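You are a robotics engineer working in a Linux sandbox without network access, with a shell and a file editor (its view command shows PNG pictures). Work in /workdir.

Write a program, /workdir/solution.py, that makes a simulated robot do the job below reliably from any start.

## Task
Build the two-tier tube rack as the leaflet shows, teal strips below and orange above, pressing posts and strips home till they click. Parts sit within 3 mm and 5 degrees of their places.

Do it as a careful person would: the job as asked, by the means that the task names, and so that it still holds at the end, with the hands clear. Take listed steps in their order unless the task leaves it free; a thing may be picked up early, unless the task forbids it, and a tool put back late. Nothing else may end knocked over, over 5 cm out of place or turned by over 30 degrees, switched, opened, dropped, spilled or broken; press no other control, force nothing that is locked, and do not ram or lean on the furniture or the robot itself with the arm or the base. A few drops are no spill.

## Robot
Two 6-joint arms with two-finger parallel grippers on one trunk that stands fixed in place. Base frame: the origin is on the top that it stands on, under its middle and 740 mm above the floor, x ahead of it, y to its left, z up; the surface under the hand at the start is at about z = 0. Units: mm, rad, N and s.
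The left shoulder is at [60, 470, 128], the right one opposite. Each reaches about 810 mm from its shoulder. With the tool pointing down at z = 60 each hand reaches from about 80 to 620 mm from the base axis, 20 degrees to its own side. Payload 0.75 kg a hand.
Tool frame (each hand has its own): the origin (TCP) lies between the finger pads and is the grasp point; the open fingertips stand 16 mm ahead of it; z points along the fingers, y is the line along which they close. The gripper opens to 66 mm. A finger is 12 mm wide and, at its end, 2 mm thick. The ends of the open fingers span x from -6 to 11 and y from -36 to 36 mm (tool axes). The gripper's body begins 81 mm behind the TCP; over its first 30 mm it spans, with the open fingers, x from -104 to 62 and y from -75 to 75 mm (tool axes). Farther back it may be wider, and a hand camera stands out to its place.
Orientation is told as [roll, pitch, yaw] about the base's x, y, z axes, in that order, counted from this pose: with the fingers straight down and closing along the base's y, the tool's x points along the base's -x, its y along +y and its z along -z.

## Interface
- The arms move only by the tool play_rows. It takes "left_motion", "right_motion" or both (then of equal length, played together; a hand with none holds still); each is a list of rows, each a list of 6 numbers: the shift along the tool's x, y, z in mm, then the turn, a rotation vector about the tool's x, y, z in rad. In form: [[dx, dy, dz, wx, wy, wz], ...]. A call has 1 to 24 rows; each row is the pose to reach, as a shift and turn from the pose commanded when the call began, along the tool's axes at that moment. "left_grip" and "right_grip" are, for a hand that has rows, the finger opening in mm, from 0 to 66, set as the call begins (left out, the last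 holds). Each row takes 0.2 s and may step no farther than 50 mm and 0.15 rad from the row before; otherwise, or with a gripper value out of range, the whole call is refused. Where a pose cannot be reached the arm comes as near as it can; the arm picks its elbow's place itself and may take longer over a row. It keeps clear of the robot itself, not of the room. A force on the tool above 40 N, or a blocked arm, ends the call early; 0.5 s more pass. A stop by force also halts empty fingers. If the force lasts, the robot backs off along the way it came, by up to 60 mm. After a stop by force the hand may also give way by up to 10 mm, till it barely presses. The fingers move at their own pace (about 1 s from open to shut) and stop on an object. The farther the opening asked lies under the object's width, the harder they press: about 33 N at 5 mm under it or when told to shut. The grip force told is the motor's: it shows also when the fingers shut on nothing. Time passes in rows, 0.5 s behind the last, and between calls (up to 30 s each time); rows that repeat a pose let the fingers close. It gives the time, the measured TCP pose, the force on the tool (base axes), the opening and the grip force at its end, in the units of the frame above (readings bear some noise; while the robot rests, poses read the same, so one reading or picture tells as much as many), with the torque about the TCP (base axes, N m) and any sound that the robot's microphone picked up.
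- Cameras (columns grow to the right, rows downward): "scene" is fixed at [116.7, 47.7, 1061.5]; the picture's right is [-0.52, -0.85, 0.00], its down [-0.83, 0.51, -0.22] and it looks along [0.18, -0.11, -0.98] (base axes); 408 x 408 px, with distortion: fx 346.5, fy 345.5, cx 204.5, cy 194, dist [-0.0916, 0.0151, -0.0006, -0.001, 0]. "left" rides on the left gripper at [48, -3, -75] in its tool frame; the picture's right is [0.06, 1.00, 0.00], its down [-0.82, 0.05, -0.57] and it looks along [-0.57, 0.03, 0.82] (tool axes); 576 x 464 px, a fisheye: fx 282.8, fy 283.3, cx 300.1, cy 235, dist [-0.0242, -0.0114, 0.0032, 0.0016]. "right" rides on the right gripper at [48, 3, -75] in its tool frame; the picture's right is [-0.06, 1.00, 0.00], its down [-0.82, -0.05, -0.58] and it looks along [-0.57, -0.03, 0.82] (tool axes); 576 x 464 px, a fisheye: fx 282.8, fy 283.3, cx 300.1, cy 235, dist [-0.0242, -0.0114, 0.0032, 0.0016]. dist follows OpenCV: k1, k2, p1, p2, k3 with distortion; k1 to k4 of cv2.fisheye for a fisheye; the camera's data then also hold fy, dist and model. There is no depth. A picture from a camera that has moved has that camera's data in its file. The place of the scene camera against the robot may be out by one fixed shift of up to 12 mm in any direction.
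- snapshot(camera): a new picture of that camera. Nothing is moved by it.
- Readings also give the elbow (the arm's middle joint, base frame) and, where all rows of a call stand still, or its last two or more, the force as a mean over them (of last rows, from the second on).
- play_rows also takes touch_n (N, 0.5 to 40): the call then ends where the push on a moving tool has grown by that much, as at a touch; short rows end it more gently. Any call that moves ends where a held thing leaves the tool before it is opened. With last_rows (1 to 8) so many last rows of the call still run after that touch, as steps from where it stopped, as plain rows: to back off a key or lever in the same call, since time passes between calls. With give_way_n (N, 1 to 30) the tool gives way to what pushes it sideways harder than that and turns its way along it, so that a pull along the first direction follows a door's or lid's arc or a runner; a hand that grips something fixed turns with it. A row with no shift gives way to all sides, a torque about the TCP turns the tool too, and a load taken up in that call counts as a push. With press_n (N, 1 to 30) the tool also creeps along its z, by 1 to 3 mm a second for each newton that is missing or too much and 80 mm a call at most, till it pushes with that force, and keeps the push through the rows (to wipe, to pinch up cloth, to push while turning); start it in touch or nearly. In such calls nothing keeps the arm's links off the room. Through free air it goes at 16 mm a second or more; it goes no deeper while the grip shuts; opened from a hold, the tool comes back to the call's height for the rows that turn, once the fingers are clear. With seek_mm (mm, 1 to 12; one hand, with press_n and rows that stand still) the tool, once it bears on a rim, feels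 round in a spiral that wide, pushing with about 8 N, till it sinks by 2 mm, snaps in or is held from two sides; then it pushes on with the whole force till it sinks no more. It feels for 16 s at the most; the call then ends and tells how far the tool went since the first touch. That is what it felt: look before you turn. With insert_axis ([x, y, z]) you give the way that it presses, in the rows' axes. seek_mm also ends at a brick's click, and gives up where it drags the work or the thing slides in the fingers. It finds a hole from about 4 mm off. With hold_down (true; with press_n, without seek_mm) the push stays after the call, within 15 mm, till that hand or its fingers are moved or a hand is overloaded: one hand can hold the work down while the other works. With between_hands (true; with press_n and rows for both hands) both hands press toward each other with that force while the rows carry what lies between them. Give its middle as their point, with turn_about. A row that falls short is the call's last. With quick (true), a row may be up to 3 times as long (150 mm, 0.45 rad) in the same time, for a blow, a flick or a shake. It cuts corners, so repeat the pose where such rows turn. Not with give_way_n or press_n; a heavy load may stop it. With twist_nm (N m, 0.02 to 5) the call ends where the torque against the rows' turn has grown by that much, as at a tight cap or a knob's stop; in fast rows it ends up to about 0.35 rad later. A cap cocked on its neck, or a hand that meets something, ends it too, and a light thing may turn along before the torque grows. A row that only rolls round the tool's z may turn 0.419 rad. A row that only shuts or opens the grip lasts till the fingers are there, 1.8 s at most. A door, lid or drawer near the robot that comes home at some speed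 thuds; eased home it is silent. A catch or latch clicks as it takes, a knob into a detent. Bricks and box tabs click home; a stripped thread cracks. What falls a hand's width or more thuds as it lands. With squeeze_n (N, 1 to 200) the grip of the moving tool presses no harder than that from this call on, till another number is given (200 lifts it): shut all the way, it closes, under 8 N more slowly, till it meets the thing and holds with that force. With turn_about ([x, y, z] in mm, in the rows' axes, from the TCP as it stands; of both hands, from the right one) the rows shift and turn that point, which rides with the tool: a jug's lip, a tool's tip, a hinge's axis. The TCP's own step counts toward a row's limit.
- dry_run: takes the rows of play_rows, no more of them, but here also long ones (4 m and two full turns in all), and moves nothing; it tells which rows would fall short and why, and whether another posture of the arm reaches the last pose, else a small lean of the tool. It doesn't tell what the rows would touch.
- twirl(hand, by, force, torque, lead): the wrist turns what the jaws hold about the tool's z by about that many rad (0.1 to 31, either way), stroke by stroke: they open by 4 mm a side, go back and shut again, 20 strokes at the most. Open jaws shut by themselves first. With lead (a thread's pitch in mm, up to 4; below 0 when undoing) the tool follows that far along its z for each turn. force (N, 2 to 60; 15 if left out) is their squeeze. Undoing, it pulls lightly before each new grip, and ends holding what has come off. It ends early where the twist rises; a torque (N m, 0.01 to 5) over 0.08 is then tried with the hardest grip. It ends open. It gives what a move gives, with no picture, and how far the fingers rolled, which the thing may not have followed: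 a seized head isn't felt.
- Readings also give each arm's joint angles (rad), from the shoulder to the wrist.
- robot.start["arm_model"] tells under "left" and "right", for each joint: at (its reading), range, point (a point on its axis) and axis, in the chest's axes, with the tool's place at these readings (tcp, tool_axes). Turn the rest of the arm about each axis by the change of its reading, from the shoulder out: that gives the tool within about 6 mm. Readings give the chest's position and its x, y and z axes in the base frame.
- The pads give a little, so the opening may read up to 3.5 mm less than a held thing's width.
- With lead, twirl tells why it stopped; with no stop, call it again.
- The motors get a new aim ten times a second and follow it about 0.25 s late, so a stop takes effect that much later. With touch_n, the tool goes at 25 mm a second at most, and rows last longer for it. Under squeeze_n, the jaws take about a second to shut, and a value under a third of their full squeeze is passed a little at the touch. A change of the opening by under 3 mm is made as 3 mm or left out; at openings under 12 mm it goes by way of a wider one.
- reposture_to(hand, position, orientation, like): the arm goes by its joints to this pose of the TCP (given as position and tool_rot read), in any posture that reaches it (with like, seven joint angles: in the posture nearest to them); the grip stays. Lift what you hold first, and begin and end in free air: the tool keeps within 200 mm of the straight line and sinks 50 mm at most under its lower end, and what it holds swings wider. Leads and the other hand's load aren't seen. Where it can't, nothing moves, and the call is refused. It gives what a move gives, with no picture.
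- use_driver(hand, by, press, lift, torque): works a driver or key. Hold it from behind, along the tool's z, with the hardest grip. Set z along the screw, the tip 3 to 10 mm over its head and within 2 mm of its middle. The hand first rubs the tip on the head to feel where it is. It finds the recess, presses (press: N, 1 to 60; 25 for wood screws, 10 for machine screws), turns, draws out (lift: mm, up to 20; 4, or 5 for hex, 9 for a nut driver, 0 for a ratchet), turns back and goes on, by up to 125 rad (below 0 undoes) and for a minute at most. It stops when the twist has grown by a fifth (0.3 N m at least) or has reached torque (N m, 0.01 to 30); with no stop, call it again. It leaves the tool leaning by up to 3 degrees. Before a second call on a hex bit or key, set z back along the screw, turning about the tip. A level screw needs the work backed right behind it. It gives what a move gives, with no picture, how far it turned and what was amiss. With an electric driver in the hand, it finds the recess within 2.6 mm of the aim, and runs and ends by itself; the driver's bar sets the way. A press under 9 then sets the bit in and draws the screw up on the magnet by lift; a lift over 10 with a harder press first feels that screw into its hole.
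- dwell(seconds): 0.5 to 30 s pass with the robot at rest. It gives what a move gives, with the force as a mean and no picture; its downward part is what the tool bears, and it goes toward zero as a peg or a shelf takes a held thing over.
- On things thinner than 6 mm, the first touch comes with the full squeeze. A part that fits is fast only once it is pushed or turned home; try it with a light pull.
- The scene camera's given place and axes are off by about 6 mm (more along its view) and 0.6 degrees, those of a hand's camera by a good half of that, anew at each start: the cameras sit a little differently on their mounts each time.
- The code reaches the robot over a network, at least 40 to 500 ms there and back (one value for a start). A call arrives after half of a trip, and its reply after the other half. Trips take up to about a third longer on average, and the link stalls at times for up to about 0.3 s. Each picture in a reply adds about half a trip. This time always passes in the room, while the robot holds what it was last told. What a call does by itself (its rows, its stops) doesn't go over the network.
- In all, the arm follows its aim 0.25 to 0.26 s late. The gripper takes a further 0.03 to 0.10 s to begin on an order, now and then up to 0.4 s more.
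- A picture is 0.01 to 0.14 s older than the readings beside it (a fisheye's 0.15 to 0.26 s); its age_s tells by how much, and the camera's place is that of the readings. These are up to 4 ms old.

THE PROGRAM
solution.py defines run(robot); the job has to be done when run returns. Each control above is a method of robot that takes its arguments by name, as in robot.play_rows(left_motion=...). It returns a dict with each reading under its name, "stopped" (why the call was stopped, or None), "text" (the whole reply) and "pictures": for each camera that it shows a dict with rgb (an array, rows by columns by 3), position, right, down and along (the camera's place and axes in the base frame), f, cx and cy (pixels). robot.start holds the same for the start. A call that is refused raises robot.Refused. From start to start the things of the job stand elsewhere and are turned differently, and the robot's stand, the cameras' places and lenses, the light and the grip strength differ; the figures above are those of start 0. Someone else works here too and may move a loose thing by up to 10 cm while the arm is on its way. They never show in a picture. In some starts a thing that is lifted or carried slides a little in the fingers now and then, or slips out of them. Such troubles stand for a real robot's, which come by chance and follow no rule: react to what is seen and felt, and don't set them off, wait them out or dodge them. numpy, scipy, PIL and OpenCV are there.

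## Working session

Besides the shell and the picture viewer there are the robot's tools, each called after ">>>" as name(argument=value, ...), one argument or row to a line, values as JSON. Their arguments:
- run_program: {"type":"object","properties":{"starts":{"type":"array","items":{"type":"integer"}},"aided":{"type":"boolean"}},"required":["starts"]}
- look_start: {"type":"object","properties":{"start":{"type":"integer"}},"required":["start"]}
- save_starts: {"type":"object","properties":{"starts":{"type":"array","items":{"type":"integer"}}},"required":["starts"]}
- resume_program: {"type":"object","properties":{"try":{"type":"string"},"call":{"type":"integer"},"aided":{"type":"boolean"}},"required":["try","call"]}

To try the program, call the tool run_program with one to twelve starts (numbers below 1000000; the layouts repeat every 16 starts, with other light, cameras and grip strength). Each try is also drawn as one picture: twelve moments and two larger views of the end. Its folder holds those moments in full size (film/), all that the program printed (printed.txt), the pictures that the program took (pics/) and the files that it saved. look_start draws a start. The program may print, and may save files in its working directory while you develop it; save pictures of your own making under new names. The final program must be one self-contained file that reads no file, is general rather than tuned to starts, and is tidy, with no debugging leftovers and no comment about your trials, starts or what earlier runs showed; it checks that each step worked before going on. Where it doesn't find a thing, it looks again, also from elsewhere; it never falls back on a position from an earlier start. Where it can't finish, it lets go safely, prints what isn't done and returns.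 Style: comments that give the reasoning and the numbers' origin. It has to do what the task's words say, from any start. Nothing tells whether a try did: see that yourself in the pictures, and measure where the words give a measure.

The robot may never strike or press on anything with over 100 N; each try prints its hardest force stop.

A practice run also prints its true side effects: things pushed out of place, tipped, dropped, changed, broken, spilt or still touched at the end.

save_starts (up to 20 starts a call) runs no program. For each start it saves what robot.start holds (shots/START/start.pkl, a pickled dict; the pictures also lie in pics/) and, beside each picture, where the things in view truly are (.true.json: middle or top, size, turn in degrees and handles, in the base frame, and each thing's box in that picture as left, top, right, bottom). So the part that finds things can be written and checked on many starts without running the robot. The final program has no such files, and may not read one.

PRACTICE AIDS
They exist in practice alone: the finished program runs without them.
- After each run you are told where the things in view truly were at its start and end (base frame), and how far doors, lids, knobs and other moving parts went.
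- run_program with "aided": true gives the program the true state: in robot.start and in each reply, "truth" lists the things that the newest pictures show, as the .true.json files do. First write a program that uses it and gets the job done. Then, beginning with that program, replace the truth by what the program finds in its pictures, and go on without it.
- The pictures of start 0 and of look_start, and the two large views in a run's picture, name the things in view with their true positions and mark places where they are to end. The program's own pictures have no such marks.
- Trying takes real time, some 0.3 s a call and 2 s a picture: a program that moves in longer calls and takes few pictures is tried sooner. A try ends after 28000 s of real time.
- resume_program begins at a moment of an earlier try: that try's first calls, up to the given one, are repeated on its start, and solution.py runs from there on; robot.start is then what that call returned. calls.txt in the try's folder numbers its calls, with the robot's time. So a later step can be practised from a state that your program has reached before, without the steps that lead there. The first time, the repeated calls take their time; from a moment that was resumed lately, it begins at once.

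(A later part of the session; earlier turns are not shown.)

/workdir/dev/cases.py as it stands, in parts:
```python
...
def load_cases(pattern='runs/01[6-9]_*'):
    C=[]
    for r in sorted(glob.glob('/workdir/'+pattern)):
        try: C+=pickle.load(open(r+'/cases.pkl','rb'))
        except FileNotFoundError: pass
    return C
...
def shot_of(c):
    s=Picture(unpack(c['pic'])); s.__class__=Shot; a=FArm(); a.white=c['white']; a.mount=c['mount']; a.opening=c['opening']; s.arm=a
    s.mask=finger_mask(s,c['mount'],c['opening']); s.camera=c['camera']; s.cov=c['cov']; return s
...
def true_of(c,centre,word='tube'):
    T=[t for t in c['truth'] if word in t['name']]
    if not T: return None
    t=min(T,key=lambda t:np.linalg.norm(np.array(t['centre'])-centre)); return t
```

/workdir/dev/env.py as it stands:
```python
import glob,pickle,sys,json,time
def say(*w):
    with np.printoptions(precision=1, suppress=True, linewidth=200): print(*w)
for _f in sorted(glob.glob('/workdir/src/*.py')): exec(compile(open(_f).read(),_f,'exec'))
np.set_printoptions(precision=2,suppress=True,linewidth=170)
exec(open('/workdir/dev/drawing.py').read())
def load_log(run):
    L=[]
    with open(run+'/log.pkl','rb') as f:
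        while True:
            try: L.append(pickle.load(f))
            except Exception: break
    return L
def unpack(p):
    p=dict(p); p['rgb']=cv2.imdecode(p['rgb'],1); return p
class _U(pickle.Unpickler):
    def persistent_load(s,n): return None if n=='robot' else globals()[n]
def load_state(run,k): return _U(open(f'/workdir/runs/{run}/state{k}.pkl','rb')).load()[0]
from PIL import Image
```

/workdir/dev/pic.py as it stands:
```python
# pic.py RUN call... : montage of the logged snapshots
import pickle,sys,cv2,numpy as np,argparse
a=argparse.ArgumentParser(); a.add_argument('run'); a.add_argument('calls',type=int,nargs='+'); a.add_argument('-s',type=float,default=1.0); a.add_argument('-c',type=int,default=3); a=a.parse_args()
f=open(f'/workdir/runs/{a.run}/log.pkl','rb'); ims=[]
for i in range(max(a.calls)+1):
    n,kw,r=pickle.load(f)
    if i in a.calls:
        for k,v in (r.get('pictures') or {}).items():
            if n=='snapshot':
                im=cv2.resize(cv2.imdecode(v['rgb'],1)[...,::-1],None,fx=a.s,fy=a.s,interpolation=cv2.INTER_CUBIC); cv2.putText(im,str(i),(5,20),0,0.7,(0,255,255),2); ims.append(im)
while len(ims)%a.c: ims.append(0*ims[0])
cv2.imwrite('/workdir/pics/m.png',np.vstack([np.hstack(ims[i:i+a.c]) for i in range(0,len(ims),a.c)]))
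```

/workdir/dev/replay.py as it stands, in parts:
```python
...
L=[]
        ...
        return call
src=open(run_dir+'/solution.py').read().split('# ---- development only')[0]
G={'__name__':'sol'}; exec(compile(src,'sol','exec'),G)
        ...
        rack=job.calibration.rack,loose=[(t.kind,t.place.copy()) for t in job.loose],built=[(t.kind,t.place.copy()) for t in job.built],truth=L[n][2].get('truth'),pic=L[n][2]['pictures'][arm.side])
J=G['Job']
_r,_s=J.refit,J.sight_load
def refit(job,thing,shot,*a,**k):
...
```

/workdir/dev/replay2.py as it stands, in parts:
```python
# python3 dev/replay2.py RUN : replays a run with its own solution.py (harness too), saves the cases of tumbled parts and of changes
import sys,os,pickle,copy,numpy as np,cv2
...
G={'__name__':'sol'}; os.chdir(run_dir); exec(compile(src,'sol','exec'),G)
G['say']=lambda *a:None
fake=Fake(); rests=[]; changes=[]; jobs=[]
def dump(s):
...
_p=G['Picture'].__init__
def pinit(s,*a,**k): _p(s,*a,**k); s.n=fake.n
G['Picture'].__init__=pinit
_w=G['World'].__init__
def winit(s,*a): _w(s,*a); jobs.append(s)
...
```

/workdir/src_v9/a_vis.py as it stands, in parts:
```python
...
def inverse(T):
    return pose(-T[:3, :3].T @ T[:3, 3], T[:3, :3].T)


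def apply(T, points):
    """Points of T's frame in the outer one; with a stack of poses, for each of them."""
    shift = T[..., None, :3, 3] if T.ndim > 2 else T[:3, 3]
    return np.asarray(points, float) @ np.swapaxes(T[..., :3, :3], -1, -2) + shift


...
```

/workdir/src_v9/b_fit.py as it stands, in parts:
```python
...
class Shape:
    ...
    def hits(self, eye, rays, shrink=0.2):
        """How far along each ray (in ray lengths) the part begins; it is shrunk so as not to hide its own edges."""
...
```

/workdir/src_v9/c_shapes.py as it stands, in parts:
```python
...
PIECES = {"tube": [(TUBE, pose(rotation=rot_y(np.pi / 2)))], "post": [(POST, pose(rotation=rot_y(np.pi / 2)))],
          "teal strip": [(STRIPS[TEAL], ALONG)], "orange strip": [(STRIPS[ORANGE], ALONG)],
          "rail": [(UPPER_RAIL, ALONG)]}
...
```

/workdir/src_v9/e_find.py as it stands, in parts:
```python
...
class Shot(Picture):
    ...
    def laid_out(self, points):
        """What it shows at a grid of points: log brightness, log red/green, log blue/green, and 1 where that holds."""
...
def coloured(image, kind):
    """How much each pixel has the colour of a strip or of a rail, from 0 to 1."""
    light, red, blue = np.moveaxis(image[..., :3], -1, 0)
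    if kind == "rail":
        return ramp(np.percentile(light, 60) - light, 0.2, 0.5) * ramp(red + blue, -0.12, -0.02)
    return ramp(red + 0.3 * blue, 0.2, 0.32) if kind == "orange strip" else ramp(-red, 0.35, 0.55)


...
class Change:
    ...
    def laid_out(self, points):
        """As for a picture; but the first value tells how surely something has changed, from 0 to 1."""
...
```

View /workdir/pics/m.png

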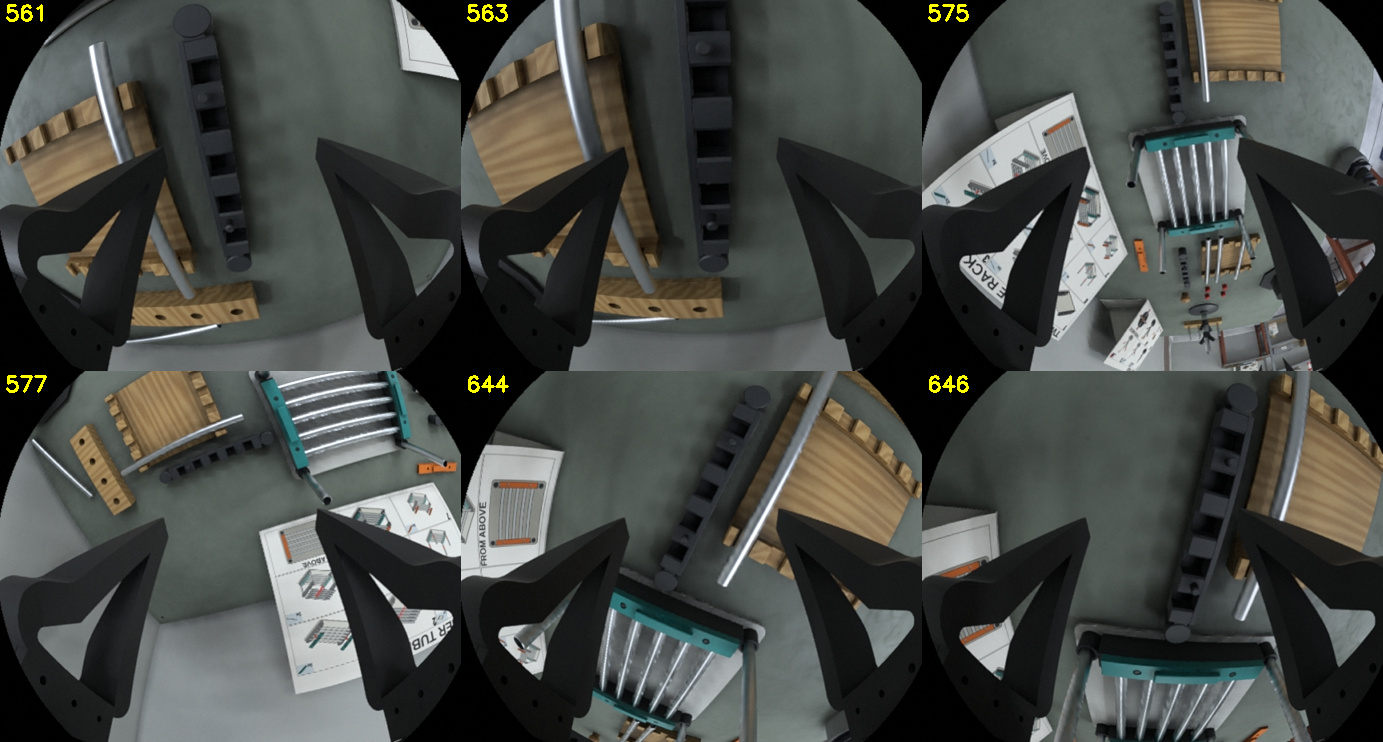

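View /workdir/pics/m2.png

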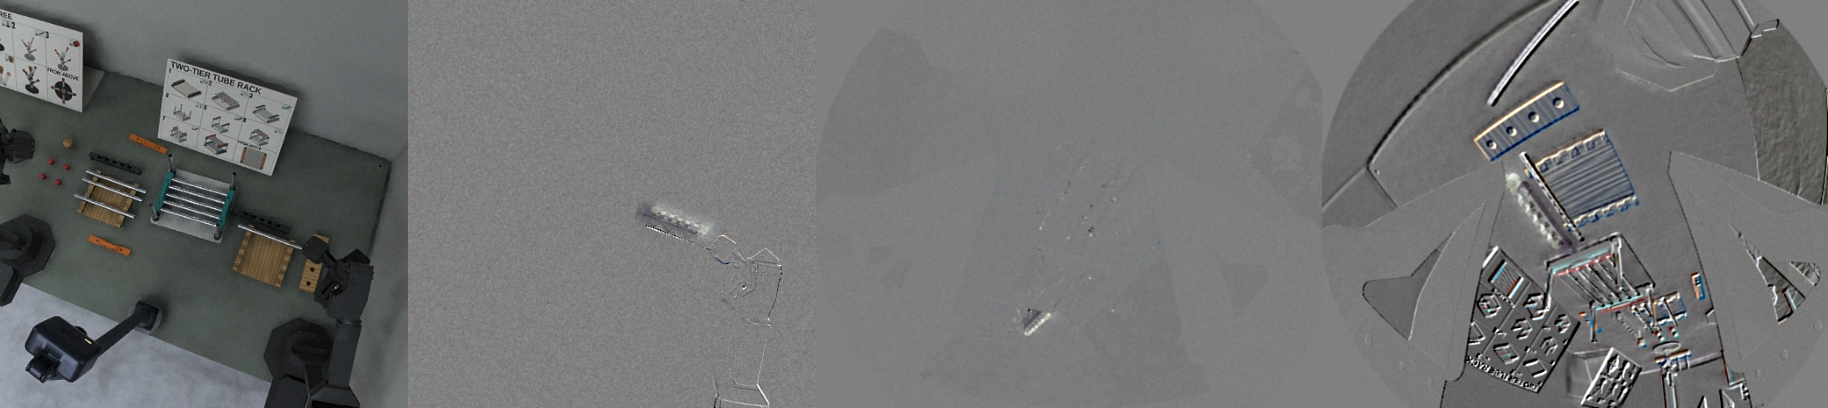

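```bash
cd /workdir && grep -v candidate runs/027_start102/debug.txt | awk '$1>=600 && $1<800' | grep -vE "sink|eased" | sed 's/array//g; s/  */ /g' | cut -c1-150 | head -90
```

```text
600 press 8 [ 0. -0.3 3.3] [2. 0.4 7.4] False
601 press 12 [-0.3 -0.6 -0.3] [1.9 2.1 8.1] False
602 press 16 [-0.3 -0.6 -0.4] [0.5 0.2 9.1] False
607 rack 182 0.87 0.8 [-0. 0.2 0.2]
607 check 131 0.86 0.68 [-0.2 0.4 0.3] [-0.3 0.4 0.6]
611 rail [1.8] left [429.6 210.8 0.7] cost 1.8 seat [105. 0. 118.] grasp [-0.3 0. -0.9] [ 8.6 0. 18.6]
613 edges 171 0.27 0.2
613 refit 0.78 [-8.6 2.8 1.1] [421. 213.6 1.8] [-1.1 0.5]
615 edges 111 0.39 0.43
615 refit 0.78 [ 0.3 0. -0. ] [421.3 213.6 1.8] [ 0.9 -0.8]
615 SETBACK a rail lies the other way round
620 rail [4.8] left [421.3 213.6 1.8] cost 4.8 seat [105. 0. 118.] grasp [-0.3 0. -0.9] [16.4 -0. 20.9]
622 edges 137 0.34 0.5
622 refit 0.63 [-4.2 0.2 0.1] [417. 213.8 2. ] [-0.2 0. ]
625 edges 96 0.47 0.36
625 refit 0.65 [-1.4 -1.1 -0.9] [415.6 212.7 1.1] [-0. 0.1]
627 at grasp [-0.3 -0.4 0.5] [ 1.3 -1.3 3.7] 33.3
628 closed 19.2 31.4 [-0.2 0. 0. ]
631 rack 438 0.84 0.81 [1.8 1.2 0.1]
631 load (78, 0.62, 38, ([ 0.4, -0.1, 0.7, -0.2, -0.5, 0.4])) (79, 0.54, 34, ([ 0.9, -0.1, 1.4, -0.4, 0.3, 0.3]))
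633 rack 177 0.92 0.88 [-1.7 -0.6 0.1]
633 load (78, 0.6, 35, ([ 0.1, -0. , 0.1, -0. , 0. , -0. ])) (78, 0.62, 35, ([ 0.1, -0. , 0.3, -0.1, 0.1, -0. ]))
635 rack 132 0.89 0.81 [-0.1 -0.5 0.3]
635 load (75, 0.6, 35, ([ 0.1, -0. , 0. , -0. , -0.1, 0. ])) (75, 0.61, 35, ([ 0.2, -0. , 0.1, -0. , -0.1, 0. ]))
640 over [0. 0. 0.] [-0.4 0.1 22.4] [ 0.5 0.1 22.8]
643 down [-0.9 -0.1 17.1] [-0.5 -0.1 16.8] [ 2. -2.4 6.4]
646 rack 130 0.89 0.83 [-0.5 -0. 0.5]
646 load (75, 0.56, 32, ([ 0.2, -0. , 0.2, -0.1, -0.5, -0. ])) (75, 0.55, 32, ([ 0.4, -0. , 0.3, -0. , -0.6, -0. ]))
648 over [-0. 0. 0.] [-0.3 0.1 23.1] [-0.4 0.1 23.1]
653 down [-0. -0.6 13.2] [-0.3 -0.6 11.5] [ 1.3 -2.8 6. ]
656 rack 128 0.9 0.86 [-0.1 -0.3 0.3]
656 load (79, 0.35, 22, ([ 0.3, -0. , 0.5, -0. , -1.4, -0. ])) (76, 0.45, 29, ([ 1.5, -0. , 1.2, -0. , -2.8, -0. ]))
660 over [ 0.1 -0.9 0. ] [-0.2 -1.3 24.1] [-0. -1.3 24.9]
665 down [-0.7 -1.9 12.1] [-0.1 -1.9 10.8] [ 2.3 -3.2 5.7]
668 rack 131 0.92 0.87 [-0.3 0. 0.3]
668 load (77, 0.25, 14, ([ 0.1, 0. , 0.6, 0. , 0.2, -0. ])) (76, 0.49, 30, ([ 1.5, -0. , 1.2, 0. , -3.2, -0. ]))
673 over [0.8 1. 0. ] [ 0.7 1.5 22.5] [ 0.8 1.5 22.5]
675 down [-0.2 1. 19.5] [-0.5 1. 19.2] [ 0.9 -1.8 3.9]
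678 rack 131 0.93 0.87 [-0.2 0.1 0.2]
678 load (77, 0.32, 19, ([ 0.6, -0. , 0.8, 0. , -2.4, -0. ])) (76, 0.46, 30, ([ 1.1, 0. , 0.3, 0. , -3.9, -0. ]))
679 over [-1.6 -0.3 0. ] [-1.9 -0.3 21.4] [-2. -0.3 21.1]
687 down [-2.8 -1.3 2.4] [-3.3 -1.3 -0.7] [ 0.8 -1.9 5.9]
688 press 8 [ 0.4 -2.3 -5.1] [0.3 2. 4.1] False
689 press 12 [ -2. 0.4 -16.3] [-4.7 9. 1.2] False
693 rack 124 0.94 0.88 [-0.2 -0. 0.2]
693 load (75, 0.12, 8, ([-0. , -0. , -0.3, -0. , -0.4, -0. ])) (77, 0.21, 11, ([ 1.7, 0. , -9.6, 0. , -0.9, -0. ]))
694 over [ 1.5 -1. 0. ] [ 1.1 -0.6 23.8] [ 1.2 -0.6 23.6]
698 down [ 0.9 -1.1 13. ] [ 1.1 -1.1 11.3] [-2.5 4.4 -0.3]
701 rack 131 0.93 0.85 [-0.1 -0. -0. ]
701 load (76, 0.12, 7, ([-0.2, 0. , -0.4, -0. , 0.8, 0. ])) (75, 0.09, 7, ([ 1.2, 0. , -3.9, 0. , 1. , 0. ]))
706 over [-0.5 2. 0. ] [-0. 2.7 22.1] [ 0.2 2.7 21. ]
708 down [-2. 1.9 18.8] [-2. 1.9 17.5] [-2.6 4.3 0. ]
711 rack 123 0.87 0.82 [ 0.1 -0.3 0.2]
711 load (78, 0.09, 6, ([-0. , -0. , -0.1, 0. , 0.2, 0. ])) (75, 0.12, 8, ([ 2.8, -0. , -2.6, -0. , -0.5, -0. ]))
713 over [-1. -2. 0.] [-0.6 -2.5 23.9] [-1. -2.5 24.1]
715 down [-1.5 -2.7 19.7] [-2.2 -2.7 19.3] [-0.5 0.8 2.2]
718 rack 129 0.88 0.84 [-0.1 -0.1 0. ]
718 load (78, 0.08, 6, ([ 0.1, -0. , 0.1, -0. , -0. , 0. ])) (74, 0.2, 11, ([ 5. , 0. , -5.2, 0. , -2. , -0. ]))
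718 over [2.3 0.8 0. ] [ 1.8 1. 22.1] [ 1.6 1. 23. ]
722 down [ 1.1 0.8 12. ] [ 1.3 0.8 10.9] [-2. 2.4 1.5]
725 rack 131 0.84 0.81 [-0. -0.5 0. ]
725 load (79, 0.06, 6, ([-0.1, -0. , -0.1, 0. , 0.4, 0. ])) (75, 0.2, 10, ([ 4. , 0. , -6. , 0. , -1.3, -0. ]))
727 over [-2.4 1. 0. ] [-2.5 1.1 24.1] [-2.6 1.1 23.8]
734 down [-3.9 -0.2 1.5] [-3.8 -0.2 -2.6] [-5.8 8.9 -0.9]
735 press 8 [ -0.8 -3.1 -12.4] [-1.1 0.6 2.4] False
739 rack 121 0.89 0.86 [ 0. -0.5 0.2]
739 load (79, 0.08, 5, ([-0.1, 0. , -0.1, 0. , 0. , 0. ])) (74, 0.22, 10, ([ 3.4, 0. , -6.4, 0. , -1.2, -0. ]))
740 over [ 1.2 -2.5 0. ] [ 1.1 -2.7 23.3] [ 1.7 -2.7 23.6]
747 down [ 1.2 -3. 1.3] [ 1.5 -2.9 -2.2] [-2.6 5.5 0.7]
748 press 8 [ 1.7 2.4 -9. ] [ 2.3 -2.2 2.9] False
749 press 12 [ -0.1 4.4 -19.9] [-1.6 3.2 0.7] False
753 rack 126 0.88 0.84 [-0.9 0.3 0.1]
753 load (78, 0.1, 7, ([ 0.1, -0. , -0. , -0. , -0. , 0. ])) (77, 0.09, 7, ([ 0.3, 0. , -2.1, 0. , 4.5, 0. ]))
754 over [0.9 2.7 0. ] [ 1.2 2.9 23. ] [ 0.4 2.9 23.7]
760 down [0.8 2.1 5. ] [-0.1 2.1 2.3] [-1.5 1.9 1.5]
761 press 8 [-3.2 1.4 -7.1] [0.1 0.4 2.2] False
762 press 12 [ -4.6 3.1 -13.1] [ 1.6 -1.1 3. ] False
767 rack 359 0.72 0.65 [ 1.7 0.9 -0.7]
767 load (75, 0.19, 10, ([-0.1, 0. , -0.1, 0. , 0.7, 0. ])) (69, 0.22, 12, ([ 2.7, 0. , -5.1, 0. , 1.6, 0. ]))
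769 rack 167 0.67 0.53 [-1.1 -0.6 -0.3]
769 load (79, 0.09, 6, ([-0., -0., 0., -0., 0., 0.])) (77, 0.21, 11, ([ 4.4, 0. , -6.2, -0. , -2.6, -0. ]))
771 rack 125 0.89 0.85 [-0.4 -0.2 0.1]
771 load (77, 0.06, 5, ([ 0., -0., -0., -0., 0., 0.])) (74, 0.22, 11, ([ 4.1, -0. , 0.4, 0. , 4.3, 0. ]))
774 over [0. 0. 0.] [ 0.4 0.5 23.6] [ 0.5 0.5 23.9]
778 down [-1.4 -1.4 10.8] [-1.3 -1.3 9.1] [ 1.4 -4.7 2.5]
781 rack 127 0.87 0.84 [-0.2 -0. 0.3]
781 load (77, 0.06, 6, ([ 0.1, -0. , 0.1, -0. , 0.1, 0. ])) (75, 0.19, 10, ([ 3.3, -0. , 0.1, 0. , 5.2, 0. ]))
783 over [-0. 0. 0.] [-0.3 0.3 23.5] [-0.1 0.3 23.5]
789 down [-0.7 -0.4 4.8] [-0.8 -0.3 1.7] [-1.5 4.7 0. ]
790 press 8 [-0.6 0.1 -5.9] [1.5 0.5 2.2] False
```

```bash
cd /workdir && python3 dev/pic.py 027_start102 613 615 622 625 631 635 -s 0.9; grep -v candidate runs/027_start102/debug.txt | awk '$1>=900' | grep -E "edges|refit|SETB|rail|closed" | sed 's/array//g; s/  */ /g' | cut -c1-130 | head -60; grep candidate runs/027_start102/debug.txt | grep rail
```

```text
913 SETBACK a rail does not go in
928 rail [3.7] left [ 129.7 -125.2 11.9] cost 3.7 seat [105. 0. 118.] grasp [-0.5 0. -0.9] [-8.9 0. 21. ]
930 edges 145 0.39 0.25
930 refit 0.76 [ 3.5 -0.6 -12. ] [ 133.2 -125.8 -0.1] [-0.5 -0.9]
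932 edges 91 0.51 0.32
932 refit 0.91 [ 0.3 0.4 -1.7] [ 133.5 -125.4 -1.8] [-0. -1.3]
936 closed 19.2 31.5 [ 0.3 -0.7 -0.1]
1102 SETBACK the rack does not show from close by
1116 rail [3.] right [ 167.4 -164.4 12.3] cost 3.0 seat [105. 0. 118.] grasp [-0.6 0. -0.8] [ 7.8 -0. 20.6]
1118 edges 134 0.42 0.24
1118 refit 0.8 [ 1.6 -0.6 -11.4] [ 169.1 -165. 0.9] [-2.7 -0. ]
1120 edges 90 0.5 0.24
1120 refit 0.59 [-1. 0.9 0.5] [ 168. -164.1 1.4] [-1.5 0.3]
1123 closed 19.2 30.8 [ 0.2 -0.1 -0.3]
1323 SETBACK a rail does not go in
1337 rail [4.8] right [ 550.9 -441. 2.4] cost 4.8 seat [105. 0. 118.] grasp [-0.5 0. -0.9] [10.9 0. 17.7]
1339 edges 145 0.39 0.31
1339 refit 0.66 [-0.3 -0.8 -3.2] [ 550.5 -441.8 -0.8] [ 0.5 -0.5]
1341 edges 140 0.39 0.22
1341 refit 0.33 [ 0.2 -0. 0.1] [ 550.7 -441.8 -0.7] [ 0.1 -0.4]
1341 SETBACK a rail is no longer where it was
1350 rail [7.] right [ 549.3 -415.4 -0.1] cost 7.0 seat [105. 0. 118.] grasp [-0.6 0. -0.8] [ 7.8 -0. 20.6]
1358 rail [7.] right [ 551.2 -414.4 -0. ] cost 7.0 seat [105. 0. 118.] grasp [-0.6 0. -0.8] [ 7.8 -0. 20.6]
1361 edges 142 0.7 0.44
1361 refit 0.37 [-0.6 0.8 -0.2] [ 550.5 -413.6 -0.3] [-0.5 -1. ]
1363 edges 94 0.62 0.39
1363 refit 0.38 [0.4 0.8 0.1] [ 551. -412.9 -0.1] [-0.6 -1. ]
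1366 closed 19.2 30.9 [0.3 0.6 0.1]
1419 refit 0.98 [ 1.5 1.1 -1.6] [ 263.8 -355.6 23. ] [-0.2 -0. ]
1421 refit 0.99 [1. 1.3 0.4] [ 264.9 -354.3 23.4] [-1. 0.]
1423 refit 0.98 [ 0. -0.5 -0.4] [ 264.9 -354.8 23. ] [-0.2 -0. ]
1426 closed 11.4 31.0 [-0.3 0.1 -0.5]
1450 refit 0.98 [-0.7 -0.3 0. ] [310.4 171.1 23.5] [ 0.4 -0. ]
1452 refit 0.99 [ 0. -0. -0.2] [310.4 171. 23.3] [ 0.6 -0. ]
1454 refit 0.99 [0. 0. 0.] [310.4 171. 23.3] [0.6 0. ]
1457 closed 11.4 31.0 [-0.5 -1.4 0.5]
1481 refit 0.96 [1.7 1.9 1.4] [195. 190.6 7.8] [1.9 0. ]
1483 refit 0.97 [-0.2 0.6 0.2] [194.8 191.3 8. ] [ 1.5 -0. ]
1485 refit 0.96 [0. 0. 0.] [194.8 191.3 8. ] [1.5 0. ]
1492 closed 11.4 31.2 [0.3 2.1 1.7]
1515 refit 0.98 [0.1 1.5 1.6] [248.3 173.1 24.4] [1. 0.]
1517 refit 0.98 [ 0.1 0. -0.2] [248.4 173.1 24.2] [ 1.2 -0. ]
1519 refit 0.98 [-0. 0.3 -0.1] [248.4 173.4 24.1] [1.1 0. ]
1523 closed 11.4 31.7 [-0.9 0.2 -1.5]
1547 refit 0.98 [-2.2 -0.5 -0.7] [339.2 172.1 24.1] [-0.1 0. ]
1549 refit 0.98 [ 0.4 1.2 -0.7] [339.6 173.3 23.4] [-0.3 0. ]
1551 refit 0.98 [ 0.1 -0.5 -0.4] [339.7 172.8 23. ] [ 0.4 -0. ]
1554 closed 11.1 31.5 [-0.2 -0.2 0.1]
1577 edges 118 0.93
1577 refit 0.97 [1.5 0.6 1.9] [587.9 263.5 2.8] [ 0.2 -1.6]
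1580 edges 114 0.95
1580 refit 0.95 [-0.5 0.3 -0.2] [587.4 263.8 2.6] [ 0.1 -1.7]
1584 closed 10.8 31.0 [ 1. 0. -0.]
1615 edges 114 0.96
1615 refit 0.92 [ 1.1 0.2 -1.3] [ 646.3 -428.3 -1.3] [-0.5 -1.3]
1617 edges 114 0.93
1617 refit 0.97 [-0.1 0. 0.2] [ 646.2 -428.2 -1.1] [-0.3 -1.2]
1623 closed 10.8 30.4 [-1.3 -0.4 -0.3]
43   candidate rail 0.88 0.25 [ 126. -303.   -1.]
43   candidate rail 0.87 0.77 [430. 211.   1.]
43   candidate rail 0.87 0.69 [ 397. -384.    0.]
43   candidate rail 0.71 0.29 [ 486. -572.    1.]
43   candidate rail 0.67 0.17 [  27. -606.   -1.]
43   candidate rail 0.65 0.32 [163. -82.  -1.]
43   candidate rail 0.54 0.18 [  63. -623.    0.]
43   candidate rail 0.53 0.16 [  28. -606.   -0.]
43   candidate rail 0.47 0.23 [ 499. -492.   -1.]
43   candidate rail 0.44 0.18 [ 177. -261.   -0.]
43   candidate rail 0.42 0.31 [207. 192.  -1.]
43   candidate rail 0.4 0.4 [205. 201.  -0.]
43   candidate rail 0.39 0.39 [328. 200.   0.]
1350   candidate rail 0.49 0.61 [ 549. -415.   -0.]
1350   candidate rail 0.35 -0.46 [408. -58.   0.]
```

View /workdir/pics/m.png

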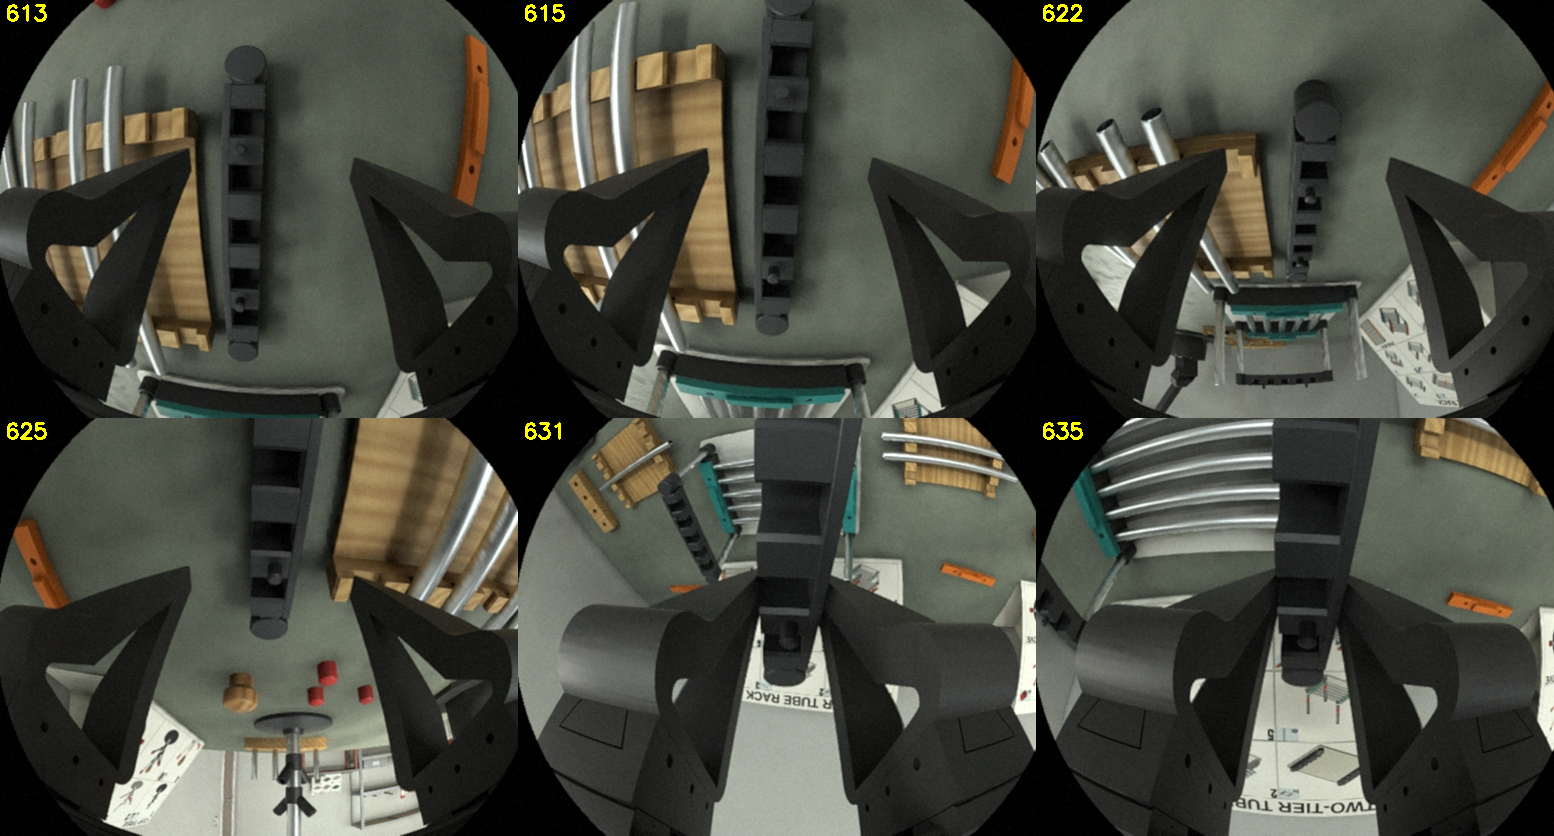

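```bash
cd /workdir && cat > /tmp/q.py <<'EOF'
import pickle,sys
run=sys.argv[1]; calls=list(map(int,sys.argv[3:])); f=open(f'/workdir/runs/{run}/log.pkl','rb')
for i in range(max(calls)+1):
    n,kw,r=pickle.load(f)
    if i in calls:
        t=r.get('truth'); 
        if isinstance(t,dict): t=[x for v in t.values() for x in (v if isinstance(v,list) else v.get('things',[]))]
        print(i,[{k:v for k,v in x.items() if k in('middle','turn','turned','turn_deg')} for x in t or [] if sys.argv[2] in str(x.get('name',x))])
EOF
python3 /tmp/q.py 027_start102 rail 610 613 615 622 625 930 1118 1339 1361; python3 /tmp/q.py 027_start96 rail 598 601 603 605; python3 /tmp/q.py 027_start99 rail 672 674 676 696 698; cat dev/t_rest.py; grep -v candidate runs/027_start99/debug.txt | awk '$1>=668 && $1<720' | grep -E "edges|refit|SETB|rail|closed|rests|outl" | cut -c1-130;  grep -v candidate runs/027_start96/debug.txt | awk '$1>=595 && $1<640' | grep -E "edges|refit|SETB|rail|closed|rests|outl" | cut -c1-130
```

```text
610 [{}, {}]
613 [{}, {}]
615 [{}, {}]
622 [{}, {}]
625 [{}, {}]
930 [{}, {}]
1118 [{}, {}]
1339 [{}, {}]
1361 [{}, {}]
598 [{}, {}]
601 [{}, {}]
603 [{}, {}]
605 [{}, {}]
672 [{}, {}]
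674 [{}, {}]
676 [{}, {}]
696 [{}, {}]
698 [{}, {}]
__name__='x'; exec(open('/workdir/dev/t_change.py').read())
cv2.setNumThreads(1)
C=[]
for f in sorted(glob.glob('runs/*/cases2.pkl')):
    R=pickle.load(open(f,'rb'))[0]; last=None
    for a,b in zip(R[::2],R[1::2]):
        if last is not None and np.linalg.norm(last-a['place'][:3,3])<4: continue
        last=a['place'][:3,3]; C.append((a,b))
out=[];ims=[]
for i,(a,b) in enumerate(C):
    kind,place,areas,ev,sup=a['kind'],a['place'],0,0,0; shots=[shot_of(a),shot_of(b)]
    for s in shots:
        found=match_outlines(s,kind,place); areas=areas+np.array([x for x,_ in found]); place=found[areas.argmax()][1]
    E=[]
    for j,(roll,way,_) in enumerate(resting_ways(kind,place)):
        T=found[j][1]@inverse(place)@way; e=[]
        cov=np.kron(np.eye(2),T[:3,:3].T@place[:3,:3]); cov=cov@spread(4,4,1.2,0.02,0.01,0.03)@cov.T
        for s in shots:
            t=Thing(kind,T,cov); align(s,s.camera,np.zeros((6,6)),[t],s.mask,3); e.append((t.evidence,t.support*t.seen,t.seen))
        E.append(np.sum(e,0))
    E=np.array(E)
    tr=[(x['tilt'],x['foot_top_z']) for x in a['truth'] or [] if 'rail' in x['name'] and kind=='rail' and np.linalg.norm(np.array(x['centre'][:2])-place[:2,3])<40]
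    print(i,a['run'][:3],a['run'][-2:],a['n'],kind[0],areas.argmax(),(areas/100).round().astype(int),'|',(E[:,1]/E[:,2]).argmax(),(100*E[:,1]/E[:,2]).round().astype(int),E[:,0].round().astype(int),tr,flush=True)
    out.append((areas,E))
    s=shots[0]; x,y=np.meshgrid(np.arange(-110,110,0.8),np.arange(-28,28,0.8))
    im=np.vstack([s.colours(s.pixels(apply(inverse(s.camera),apply(place,np.dstack([x,y,0*x+8])))),s.rgb.astype(np.float32)) for s in shots])
    im=np.ascontiguousarray((255*(im/255)**0.7).clip(0,255).astype(np.uint8)[...,::-1]); cv2.putText(im,str(i),(3,14),0,0.5,(0,255,255),1); ims.append(im)
while len(ims)%7: ims.append(0*ims[0])
cv2.imwrite('pics/m.png',np.vstack([np.hstack(ims[i:i+7]) for i in range(0,len(ims),7)])); pickle.dump(out,open('dev/rest.pkl','wb'))
674 rail [0.] left [451.4 277.1   0.2] cost 0.0 seat [105.   0. 118.] grasp [ 0.  0. -1.] [ 3.3  0.  19. ]
676       edges 146 0.09 0.06
676     refit 0.28 [0.1 1.6 5.1] [451.5 278.7   5.3] [ 2.6 -0.2]
676 SETBACK a rail is no longer where it was
685 rail [1.2] left [427.2 348.5   0.1] cost 1.2 seat [105.   0. 118.] grasp [-0.2  0.  -1. ] [ 6.   0.  19.1]
689     rests 0 [6970 5651 2345 2075 2009 2738] [431.4 334.8   0. ]
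693 rail [0.3] left [431.4 334.8   0. ] cost 0.3 seat [105.   0. 118.] grasp [-0.2  0.  -1. ] [ 6.   0.  19.1]
695       edges 142 0.36 0.5
695     refit 0.64 [-4.1 11.7 -1.5] [427.3 346.5  -1.5] [0.3 1.1]
698       edges 111 0.34 0.56
698     refit 0.76 [0.4 0.2 0.3] [427.7 346.7  -1.2] [-0.4 -0.3]
698 SETBACK a rail lies the other way round
703 rail [1.2] left [427.7 346.7  -1.2] cost 1.2 seat [105.   0. 118.] grasp [-0.2  0.  -1. ] [-0.5  0.  20.2]
705       edges 151 0.64 0.37
705     refit 0.69 [-0.4 -0.3  0.4] [427.3 346.4  -0.9] [-0.6 -0.5]
707       edges 128 0.57 0.39
707     refit 0.73 [ 0.6  0.2 -0.7] [427.9 346.6  -1.6] [-0.6 -0.1]
710     closed 19.0 33.3 [ 0.9 -0.1 -0.9]
600 rail [4.9] right [ 441.4 -257.4    0.5] cost 4.9 seat [105.   0. 118.] grasp [ 0.6  0.  -0.8] [-7.8  0.  20.6]
603       edges 140 0.39 0.27
603     refit 0.6 [ 7.5  5.5 -7.4] [ 448.9 -252.    -6.9] [ 1.  -0.3]
605       edges 95 0.18 0.06
605     refit -0.08 [1.2 0.8 0.9] [ 450.1 -251.2   -6. ] [ 0.5 -0.3]
605 SETBACK a rail is no longer where it was
615 rail [5.7] right [ 456.8 -318.9   -0.4] cost 5.7 seat [105.   0. 118.] grasp [ 0.5 -0.  -0.9] [-24.9   0.   17.7]
619     rests 0 [9700 8720 6691 6788 6987 7412] [ 456.8 -323.9   -0.3]
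623 rail [5.7] right [ 456.8 -323.9   -0.3] cost 5.7 seat [105.   0. 118.] grasp [ 0.5 -0.  -0.9] [-24.9   0.   17.7]
625       edges 147 0.67 0.49
625     refit 0.78 [-0.8  5.3 -0.2] [ 455.9 -318.6   -0.5] [-0.  -0.1]
627       edges 128 0.69 0.44
627     refit 0.73 [ 0.2 -0.3 -0.2] [ 456.1 -318.9   -0.7] [-0.3 -0.2]
631     closed 19.2 26.2 [-0.3  0.2 -0.3]
```

```bash
cd /workdir && sed -i "s/('middle','turn','turned','turn_deg')/('centre','yaw','turn','tilt','yaw_deg')/" /tmp/q.py; python3 /tmp/q.py 027_start102 rail 610 613 615 622 625 930 1118 1339 1361; python3 /tmp/q.py 027_start96 rail 598 603 ; python3 /tmp/q.py 027_start99 rail 672 676 ; cat dev/t_change.py | head -20; cat dev/cases.py
```

```text
610 [{'centre': [415.0, 183.0, 17.0], 'yaw': -2.0, 'tilt': 0}, {'centre': [382.0, -201.0, 135.0], 'yaw': 85.0, 'tilt': 0}]
613 [{'centre': [415.0, 183.0, 17.0], 'yaw': -2.0, 'tilt': 0}, {'centre': [382.0, -201.0, 135.0], 'yaw': 85.0, 'tilt': 0}]
615 [{'centre': [415.0, 183.0, 17.0], 'yaw': -2.0, 'tilt': 0}, {'centre': [382.0, -201.0, 135.0], 'yaw': 85.0, 'tilt': 0}]
622 [{'centre': [415.0, 183.0, 17.0], 'yaw': -2.0, 'tilt': 0}, {'centre': [382.0, -201.0, 135.0], 'yaw': 85.0, 'tilt': 0}]
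625 [{'centre': [415.0, 183.0, 17.0], 'yaw': -2.0, 'tilt': 0}, {'centre': [382.0, -201.0, 135.0], 'yaw': 85.0, 'tilt': 0}]
930 [{'centre': [111.0, -109.0, 17.0], 'yaw': -137.0, 'tilt': 0}, {'centre': [382.0, -201.0, 135.0], 'yaw': 85.0, 'tilt': 0}]
1118 [{'centre': [147.0, -148.0, 17.0], 'yaw': -136.0, 'tilt': 0}, {'centre': [382.0, -201.0, 135.0], 'yaw': 85.0, 'tilt': 0}]
1339 [{'centre': [549.0, -416.0, 17.0], 'yaw': -180.0, 'tilt': 0}, {'centre': [382.0, -201.0, 135.0], 'yaw': 85.0, 'tilt': 0}]
1361 [{'centre': [549.0, -416.0, 17.0], 'yaw': -180.0, 'tilt': 0}, {'centre': [382.0, -201.0, 135.0], 'yaw': 85.0, 'tilt': 0}]
598 [{'centre': [300.0, -7.0, 135.0], 'yaw': -5.0, 'tilt': 0}, {'centre': [430.0, -260.0, 17.0], 'yaw': 0.0, 'tilt': 0}]
603 [{'centre': [300.0, -7.0, 135.0], 'yaw': -5.0, 'tilt': 0}, {'centre': [446.0, -323.0, 17.0], 'yaw': 0.0, 'tilt': 0}]
672 [{'centre': [419.0, 351.0, 17.0], 'yaw': 6.0, 'tilt': 0}, {'centre': [391.0, -93.0, 135.0], 'yaw': 93.0, 'tilt': 0}]
676 [{'centre': [419.0, 351.0, 17.0], 'yaw': 6.0, 'tilt': 0}, {'centre': [391.0, -93.0, 135.0], 'yaw': 93.0, 'tilt': 0}]
exec(open('/workdir/dev/env.py').read())
def shot_of(d):
    s=Shot.__new__(Shot); Picture.__init__(s,unpack(d['pic'])); s.camera,s.cov,s.mask,s.white=d['camera'].copy(),d['cov'].copy(),d['mask'].copy(),d['white']; return s
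def changes_of(c):
    ch=[Change(shot_of(b),shot_of(a)) for b,a in c['pairs']]; kind=c['kind']
    for change in ch: change.leave_out(Thing(kind, c['source']).line(30) + 10 * Z * (kind not in RODS), 28 if kind == "rail" else 19)
    for side,q in zip(SIGN,c['qs']):
        sh=shoulder_of(side); elbow, wrist, _, T = chain(sh, q)
        ch[0].leave_out(apply(T, hand_points(66)), 28)
        ch[0].leave_out(np.linspace([sh - 80 * Z, elbow, wrist], [elbow, wrist, T[:3, 3]], 12)[:9].reshape(-1, 3), 85)
    return ch
if __name__=='__main__':
  for run in sys.argv[1:]:
    D=open(f'runs/{run}/debug.txt').read().split('\n')
    for c in pickle.load(open(f'runs/{run}/cases2.pkl','rb'))[1]:
        prev=[l for l in D if l and c['n']-14<int(l.split()[0])<c['n'] and ('DROP' in l or 'gripped' in l and 'gripped 0.0' not in l)]
        if not prev or len(c['pairs'])<3: continue
        t=c['pairs'][0][1]['truth'] or []
        tr=[(x['centre'],x['tilt']) for x in t if c['kind'].split()[-1] in x['name'] and not any(np.linalg.norm(np.array(x['centre'][:2])-p[:2,3])<22 for k,p in c['loose']+[(k,c['rack']@p) for k,p in c['built']] if k==c['kind'])]
        print(run[-2:],c['n'],c['kind'],prev[-1][4:45],tr)
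exec(open('/workdir/dev/env.py').read())
cv2.setNumThreads(1)
def load_cases(pattern='runs/01[6-9]_*'):
    C=[]
    for r in sorted(glob.glob('/workdir/'+pattern)):
        try: C+=pickle.load(open(r+'/cases.pkl','rb'))
        except FileNotFoundError: pass
    return C
class FArm: pass
def shot_of(c):
    s=Picture(unpack(c['pic'])); s.__class__=Shot; a=FArm(); a.white=c['white']; a.mount=c['mount']; a.opening=c['opening']; s.arm=a
    s.mask=finger_mask(s,c['mount'],c['opening']); s.camera=c['camera']; s.cov=c['cov']; return s
def world_of(c):
    w=World.__new__(World); w.calibration=Calibration(); w.calibration.set_rack(c['rack'],(1,1,.01))
    w.loose=[Thing(k,p) for k,p in c['loose']]; w.built=[Thing(k,p) for k,p in c['built']]; return w
def true_of(c,centre,word='tube'):
    T=[t for t in c['truth'] if word in t['name']]
    if not T: return None
    t=min(T,key=lambda t:np.linalg.norm(np.array(t['centre'])-centre)); return t
```

```bash
cd /workdir && sed -i "s/split('# ---- development only')/split('# ---- development only: record all calls')/" dev/replay.py && ls runs/*/cases.pkl | wc -l && (ls runs | grep -E "^02[67]_" | xargs -P2 -n1 python3 dev/replay.py > /tmp/replay.out 2>&1 &) ; for r in 92:320:331 98:640:672 99:462:474; do IFS=: read s a b <<< "$r"; echo "== $s"; grep -v candidate runs/027_start$s/debug.txt | awk -v a=$a -v b=$b '$1>=a && $1<=b' | sed 's/array//g; s/  */ /g' | cut -c1-150; done
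```

```text
36
== 92
322 edges 25 0.84
322 refit 0 [-0.1 -0.6 0.9] [ 328.9 -431. 72. ] [57.3 0. ]
324 edges 26 0.92
324 refit 0 [-0.1 -0.5 0.8] [ 328.8 -431.5 72.8] [57.3 0. ]
329 at grasp [0.7 0.1 3.3] [ 5.3 -2.2 1.1] 25.8
329 SETBACK the fingers did not get down beside the part
== 98
642 rack 477 0.78 0.76 [-0. 0.2 0.2]
642 pockets [(-56, 0)]
646 tube [4.5] left [249. 303.3 22.4] cost 4.5 seat [ 0. -28. 135.6] grasp [ 0.5 0. -0.9] [-3.6 0. 12.8]
649 rod 4 4 [ 0. -0. 0. 0.]
649 rod 4 4 [ 0. -0. 0. 0.]
649 refit 0.97 [-0.4 2.6 -0.6] [248.6 305.9 21.7] [1.2 0. ]
651 rod 4 4 [ 0. -0. 0. 0.]
651 refit 0.99 [0.8 1.4 1.6] [249.4 307.3 23.3] [-0.1 -0. ]
654 rod 3 3 [ 0. -0. 0.]
654 refit 0.99 [ 0. -0.2 -0.3] [249.4 307.2 23.1] [0.2 0. ]
656 at grasp [ 1.7 -2.2 5.1] [-2.2 4.6 17.7] 24.3
656 SETBACK the fingers did not get down beside the part
665 rod 4 4 [ 0. -0. 0. 0.]
665 rod 4 4 [ 0. -0. 0. 0.]
665 tube [4.5] left [250.8 305.5 22.9] cost 4.5 seat [ 0. -28. 135.6] grasp [-0.5 0. -0.9] [9.3 0. 9.5]
667 rod 4 4 [ 0. -0. 0. 0.]
667 rod 4 4 [ 0. -0. 0. 0.]
667 refit 0.99 [-1.8 -0.2 0.7] [249. 305.2 23.7] [-0.8 0. ]
669 rod 4 4 [0. 0.5 0. 0. ]
669 refit 0.98 [ 1.3 -1.3 -1. ] [250.3 303.9 22.7] [ 0.1 -0. ]
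671 rod 3 3 [ 0. -0. 0.]
671 refit 0.98 [ 0. -0.2 -0.1] [250.3 303.6 22.6] [0.4 0. ]
== 99
462 post [0. 0. 0.] right [ 338.7 -412.6 70.9] cost 1.1 seat [105. 87. 71.] grasp [ 0.8 0. -0.6] [-48.4 0. 7. ]
465 edges 25 0.84
465 refit 0 [0.7 0.3 0.6] [ 339.4 -412.3 71.6] [57.3 0. ]
467 edges 27 0.67
467 refit 0 [-0.7 0.8 0.1] [ 338.6 -411.4 71.7] [57.3 0. ]
472 at grasp [-0.8 2.1 4. ] [6.2 1.6 0.8] 25.8
472 SETBACK the fingers did not get down beside the part
```

```bash
sleep 420; cat /tmp/replay.out | grep -v "rack is built" | tail -30
```

```text
    rack=job.calibration.rack,loose=[(t.kind,t.place.copy()) for t in job.loose],built=[(t.kind,t.place.copy()) for t in job.built],truth=L[n][2].get('truth'),pic=L[n][2]['pictures'][arm.side])
                                                                                                                                                                   ~~~~~~~~~~~~~~~~~~~^^^^^^^^^^
KeyError: 'left'
026_start88 205 928 929
026_start89 174 755 756
026_start90 195 838 839
Not done: 'Job' object has no attribute 'checkpoint'. Not built in: 10 x tube, 4 x post, 2 x teal strip, 2 x orange strip, 2 x rail.
027_start101 0 44 903
Not done: 'Job' object has no attribute 'checkpoint'. Not built in: 10 x tube, 4 x post, 2 x teal strip, 2 x orange strip, 2 x rail.
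027_start102 0 44 1657
Not done: 'Job' object has no attribute 'checkpoint'. Not built in: 10 x tube, 4 x post, 2 x teal strip, 2 x orange strip, 2 x rail.
027_start103 0 44 788
Not done: 'Job' object has no attribute 'checkpoint'. Not built in: 10 x tube, 4 x post, 2 x teal strip, 2 x orange strip, 2 x rail.
027_start91 0 44 802
Not done: 'Job' object has no attribute 'checkpoint'. Not built in: 10 x tube, 4 x post, 2 x teal strip, 2 x orange strip, 2 x rail.
027_start92 0 44 800
Not done: 'Job' object has no attribute 'checkpoint'. Not built in: 10 x tube, 4 x post, 2 x teal strip, 2 x orange strip, 2 x rail.
027_start93 0 44 756
Not done: 'Job' object has no attribute 'checkpoint'. Not built in: 10 x tube, 4 x post, 2 x teal strip, 2 x orange strip, 2 x rail.
027_start94 0 44 932
Not done: 'Job' object has no attribute 'checkpoint'. Not built in: 10 x tube, 4 x post, 2 x teal strip, 2 x orange strip, 2 x rail.
027_start95 0 44 907
Not done: 'Job' object has no attribute 'checkpoint'. Not built in: 10 x tube, 4 x post, 2 x teal strip, 2 x orange strip, 2 x rail.
027_start96 0 44 957
Not done: 'Job' object has no attribute 'checkpoint'. Not built in: 10 x tube, 4 x post, 2 x teal strip, 2 x orange strip, 2 x rail.
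027_start97 0 44 911
Not done: 'Job' object has no attribute 'checkpoint'. Not built in: 10 x tube, 4 x post, 2 x teal strip, 2 x orange strip, 2 x rail.
027_start98 0 44 774
Not done: 'Job' object has no attribute 'checkpoint'. Not built in: 10 x tube, 4 x post, 2 x teal strip, 2 x orange strip, 2 x rail.
027_start99 0 44 1020
```

```bash
cd /workdir && python3 - <<'EOF'
s=open('dev/replay.py').read()
s=s.replace("J=G['Job']\n","J=G['Job']; J.checkpoint=lambda *a:None\n")
s=s.replace("    n=fake.n\n    while L[n][0]!='snapshot': n-=1\n","    n=fake.n\n    while L[n][0]!='snapshot' or arm.side not in L[n][2]['pictures']: n-=1\n")
open('dev/replay.py','w').write(s)
s=open('dev/replay2.py').read()
s=s.replace("G['say']=lambda *a:None\n","G['say']=lambda *a:None; G['Job'].checkpoint=lambda *a:None\n")
open('dev/replay2.py','w').write(s)
EOF
grep -c . /tmp/replay.out; grep "^026" /tmp/replay.out; (ls runs | grep -E "^027_|026_start87" | xargs -P2 -n1 python3 dev/replay.py > /tmp/replay.out 2>&1); grep -v "rack is built" /tmp/replay.out | cut -c1-100
```

```text
53
026_start60 192 846 847
026_start54 201 897 898
026_start68 205 917 918
026_start73 179 831 832
026_start88 205 928 929
026_start89 174 755 756
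026_start90 195 838 839
027_start101 190 902 903
026_start87 200 934 935
027_start103 170 787 788
027_start102 375 1656 1657
027_start91 182 801 802
027_start92 180 799 800
027_start93 175 755 756
027_start95 193 906 907
Not done: a rail could not be put in (a rail is no longer where it was). Not built in: 5 x tube, 2 x
027_start94 144 931 932
027_start96 212 956 957
027_start97 206 910 911
027_start98 174 773 774
027_start99 217 1019 1020
```

```bash
cd /workdir && cat > dev/t_col.py <<'EOF'
exec(open('/workdir/dev/cases.py').read())
C=[c for c in load_cases('runs/02[67]_*') if c['what']=='refit' and c['kind']=='rail' and c['ok'] and c['args']]
print(len(C))
R=[];B=[]
for c in C:
    t=true_of(c,c['after'][:3,3],'rail')
    if np.linalg.norm(np.array(t['centre'][:2])-c['after'][:2,3])>14: continue
    s=shot_of(c); x,y=np.meshgrid(np.arange(-125,126.),np.arange(-50,51.)); g=np.dstack([x,y,0*x]); im=s.laid_out(apply(c['after'],g))
    shape,local=PIECES['rail'][0]; T=inverse(c['after']@local); eye=apply(T,s.camera[:3,3]); P=apply(T,apply(c['after'],g))
    o=np.isfinite(shape.hits(eye,(P-eye).reshape(-1,3),0)).reshape(x.shape).astype(np.uint8)
    ins=(cv2.erode(o,np.ones((5,5)))>0)&(im[...,3]>.99); out=(cv2.dilate(o,np.ones((7,7)))==0)&(cv2.dilate(o,np.ones((31,31)))>0)&(im[...,3]>.99)&(im[...,1]<0.1)
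    l=im[...,0]-np.percentile(im[...,0],60); h=im[...,1]+im[...,2]; col=coloured(im,'rail')
    q=lambda a:np.percentile(a,[15,50,85]).round(2)
    print(c['run'][-3:],c['n'],'rail l',q(l[ins]),'h',q(h[ins]),'b',q(im[...,2][ins])[1],'| bg l',q(l[out]),'h',q(h[out]),'| col',col[ins].mean().round(2),col[out].mean().round(2))
EOF
python3 dev/t_col.py
```

```text
50Traceback (most recent call last):
  File "/workdir/dev/t_col.py", line 8, in <module>
    s=shot_of(c); x,y=np.meshgrid(np.arange(-125,126.),np.arange(-50,51.)); g=np.dstack([x,y,0*x]); im=s.laid_out(apply(c['after'],g))
                                                                                                       ~~~~~~~~~~^^^^^^^^^^^^^^^^^^^^^
  File "/workdir/src/e_find.py", line 32, in laid_out
    return np.dstack([(r + g + b) / 3, r - g - self.white[0], b - g - self.white[1], valid]).astype(np.float32)
                                               ^^^^^^^^^^
AttributeError: 'Shot' object has no attribute 'white'
```

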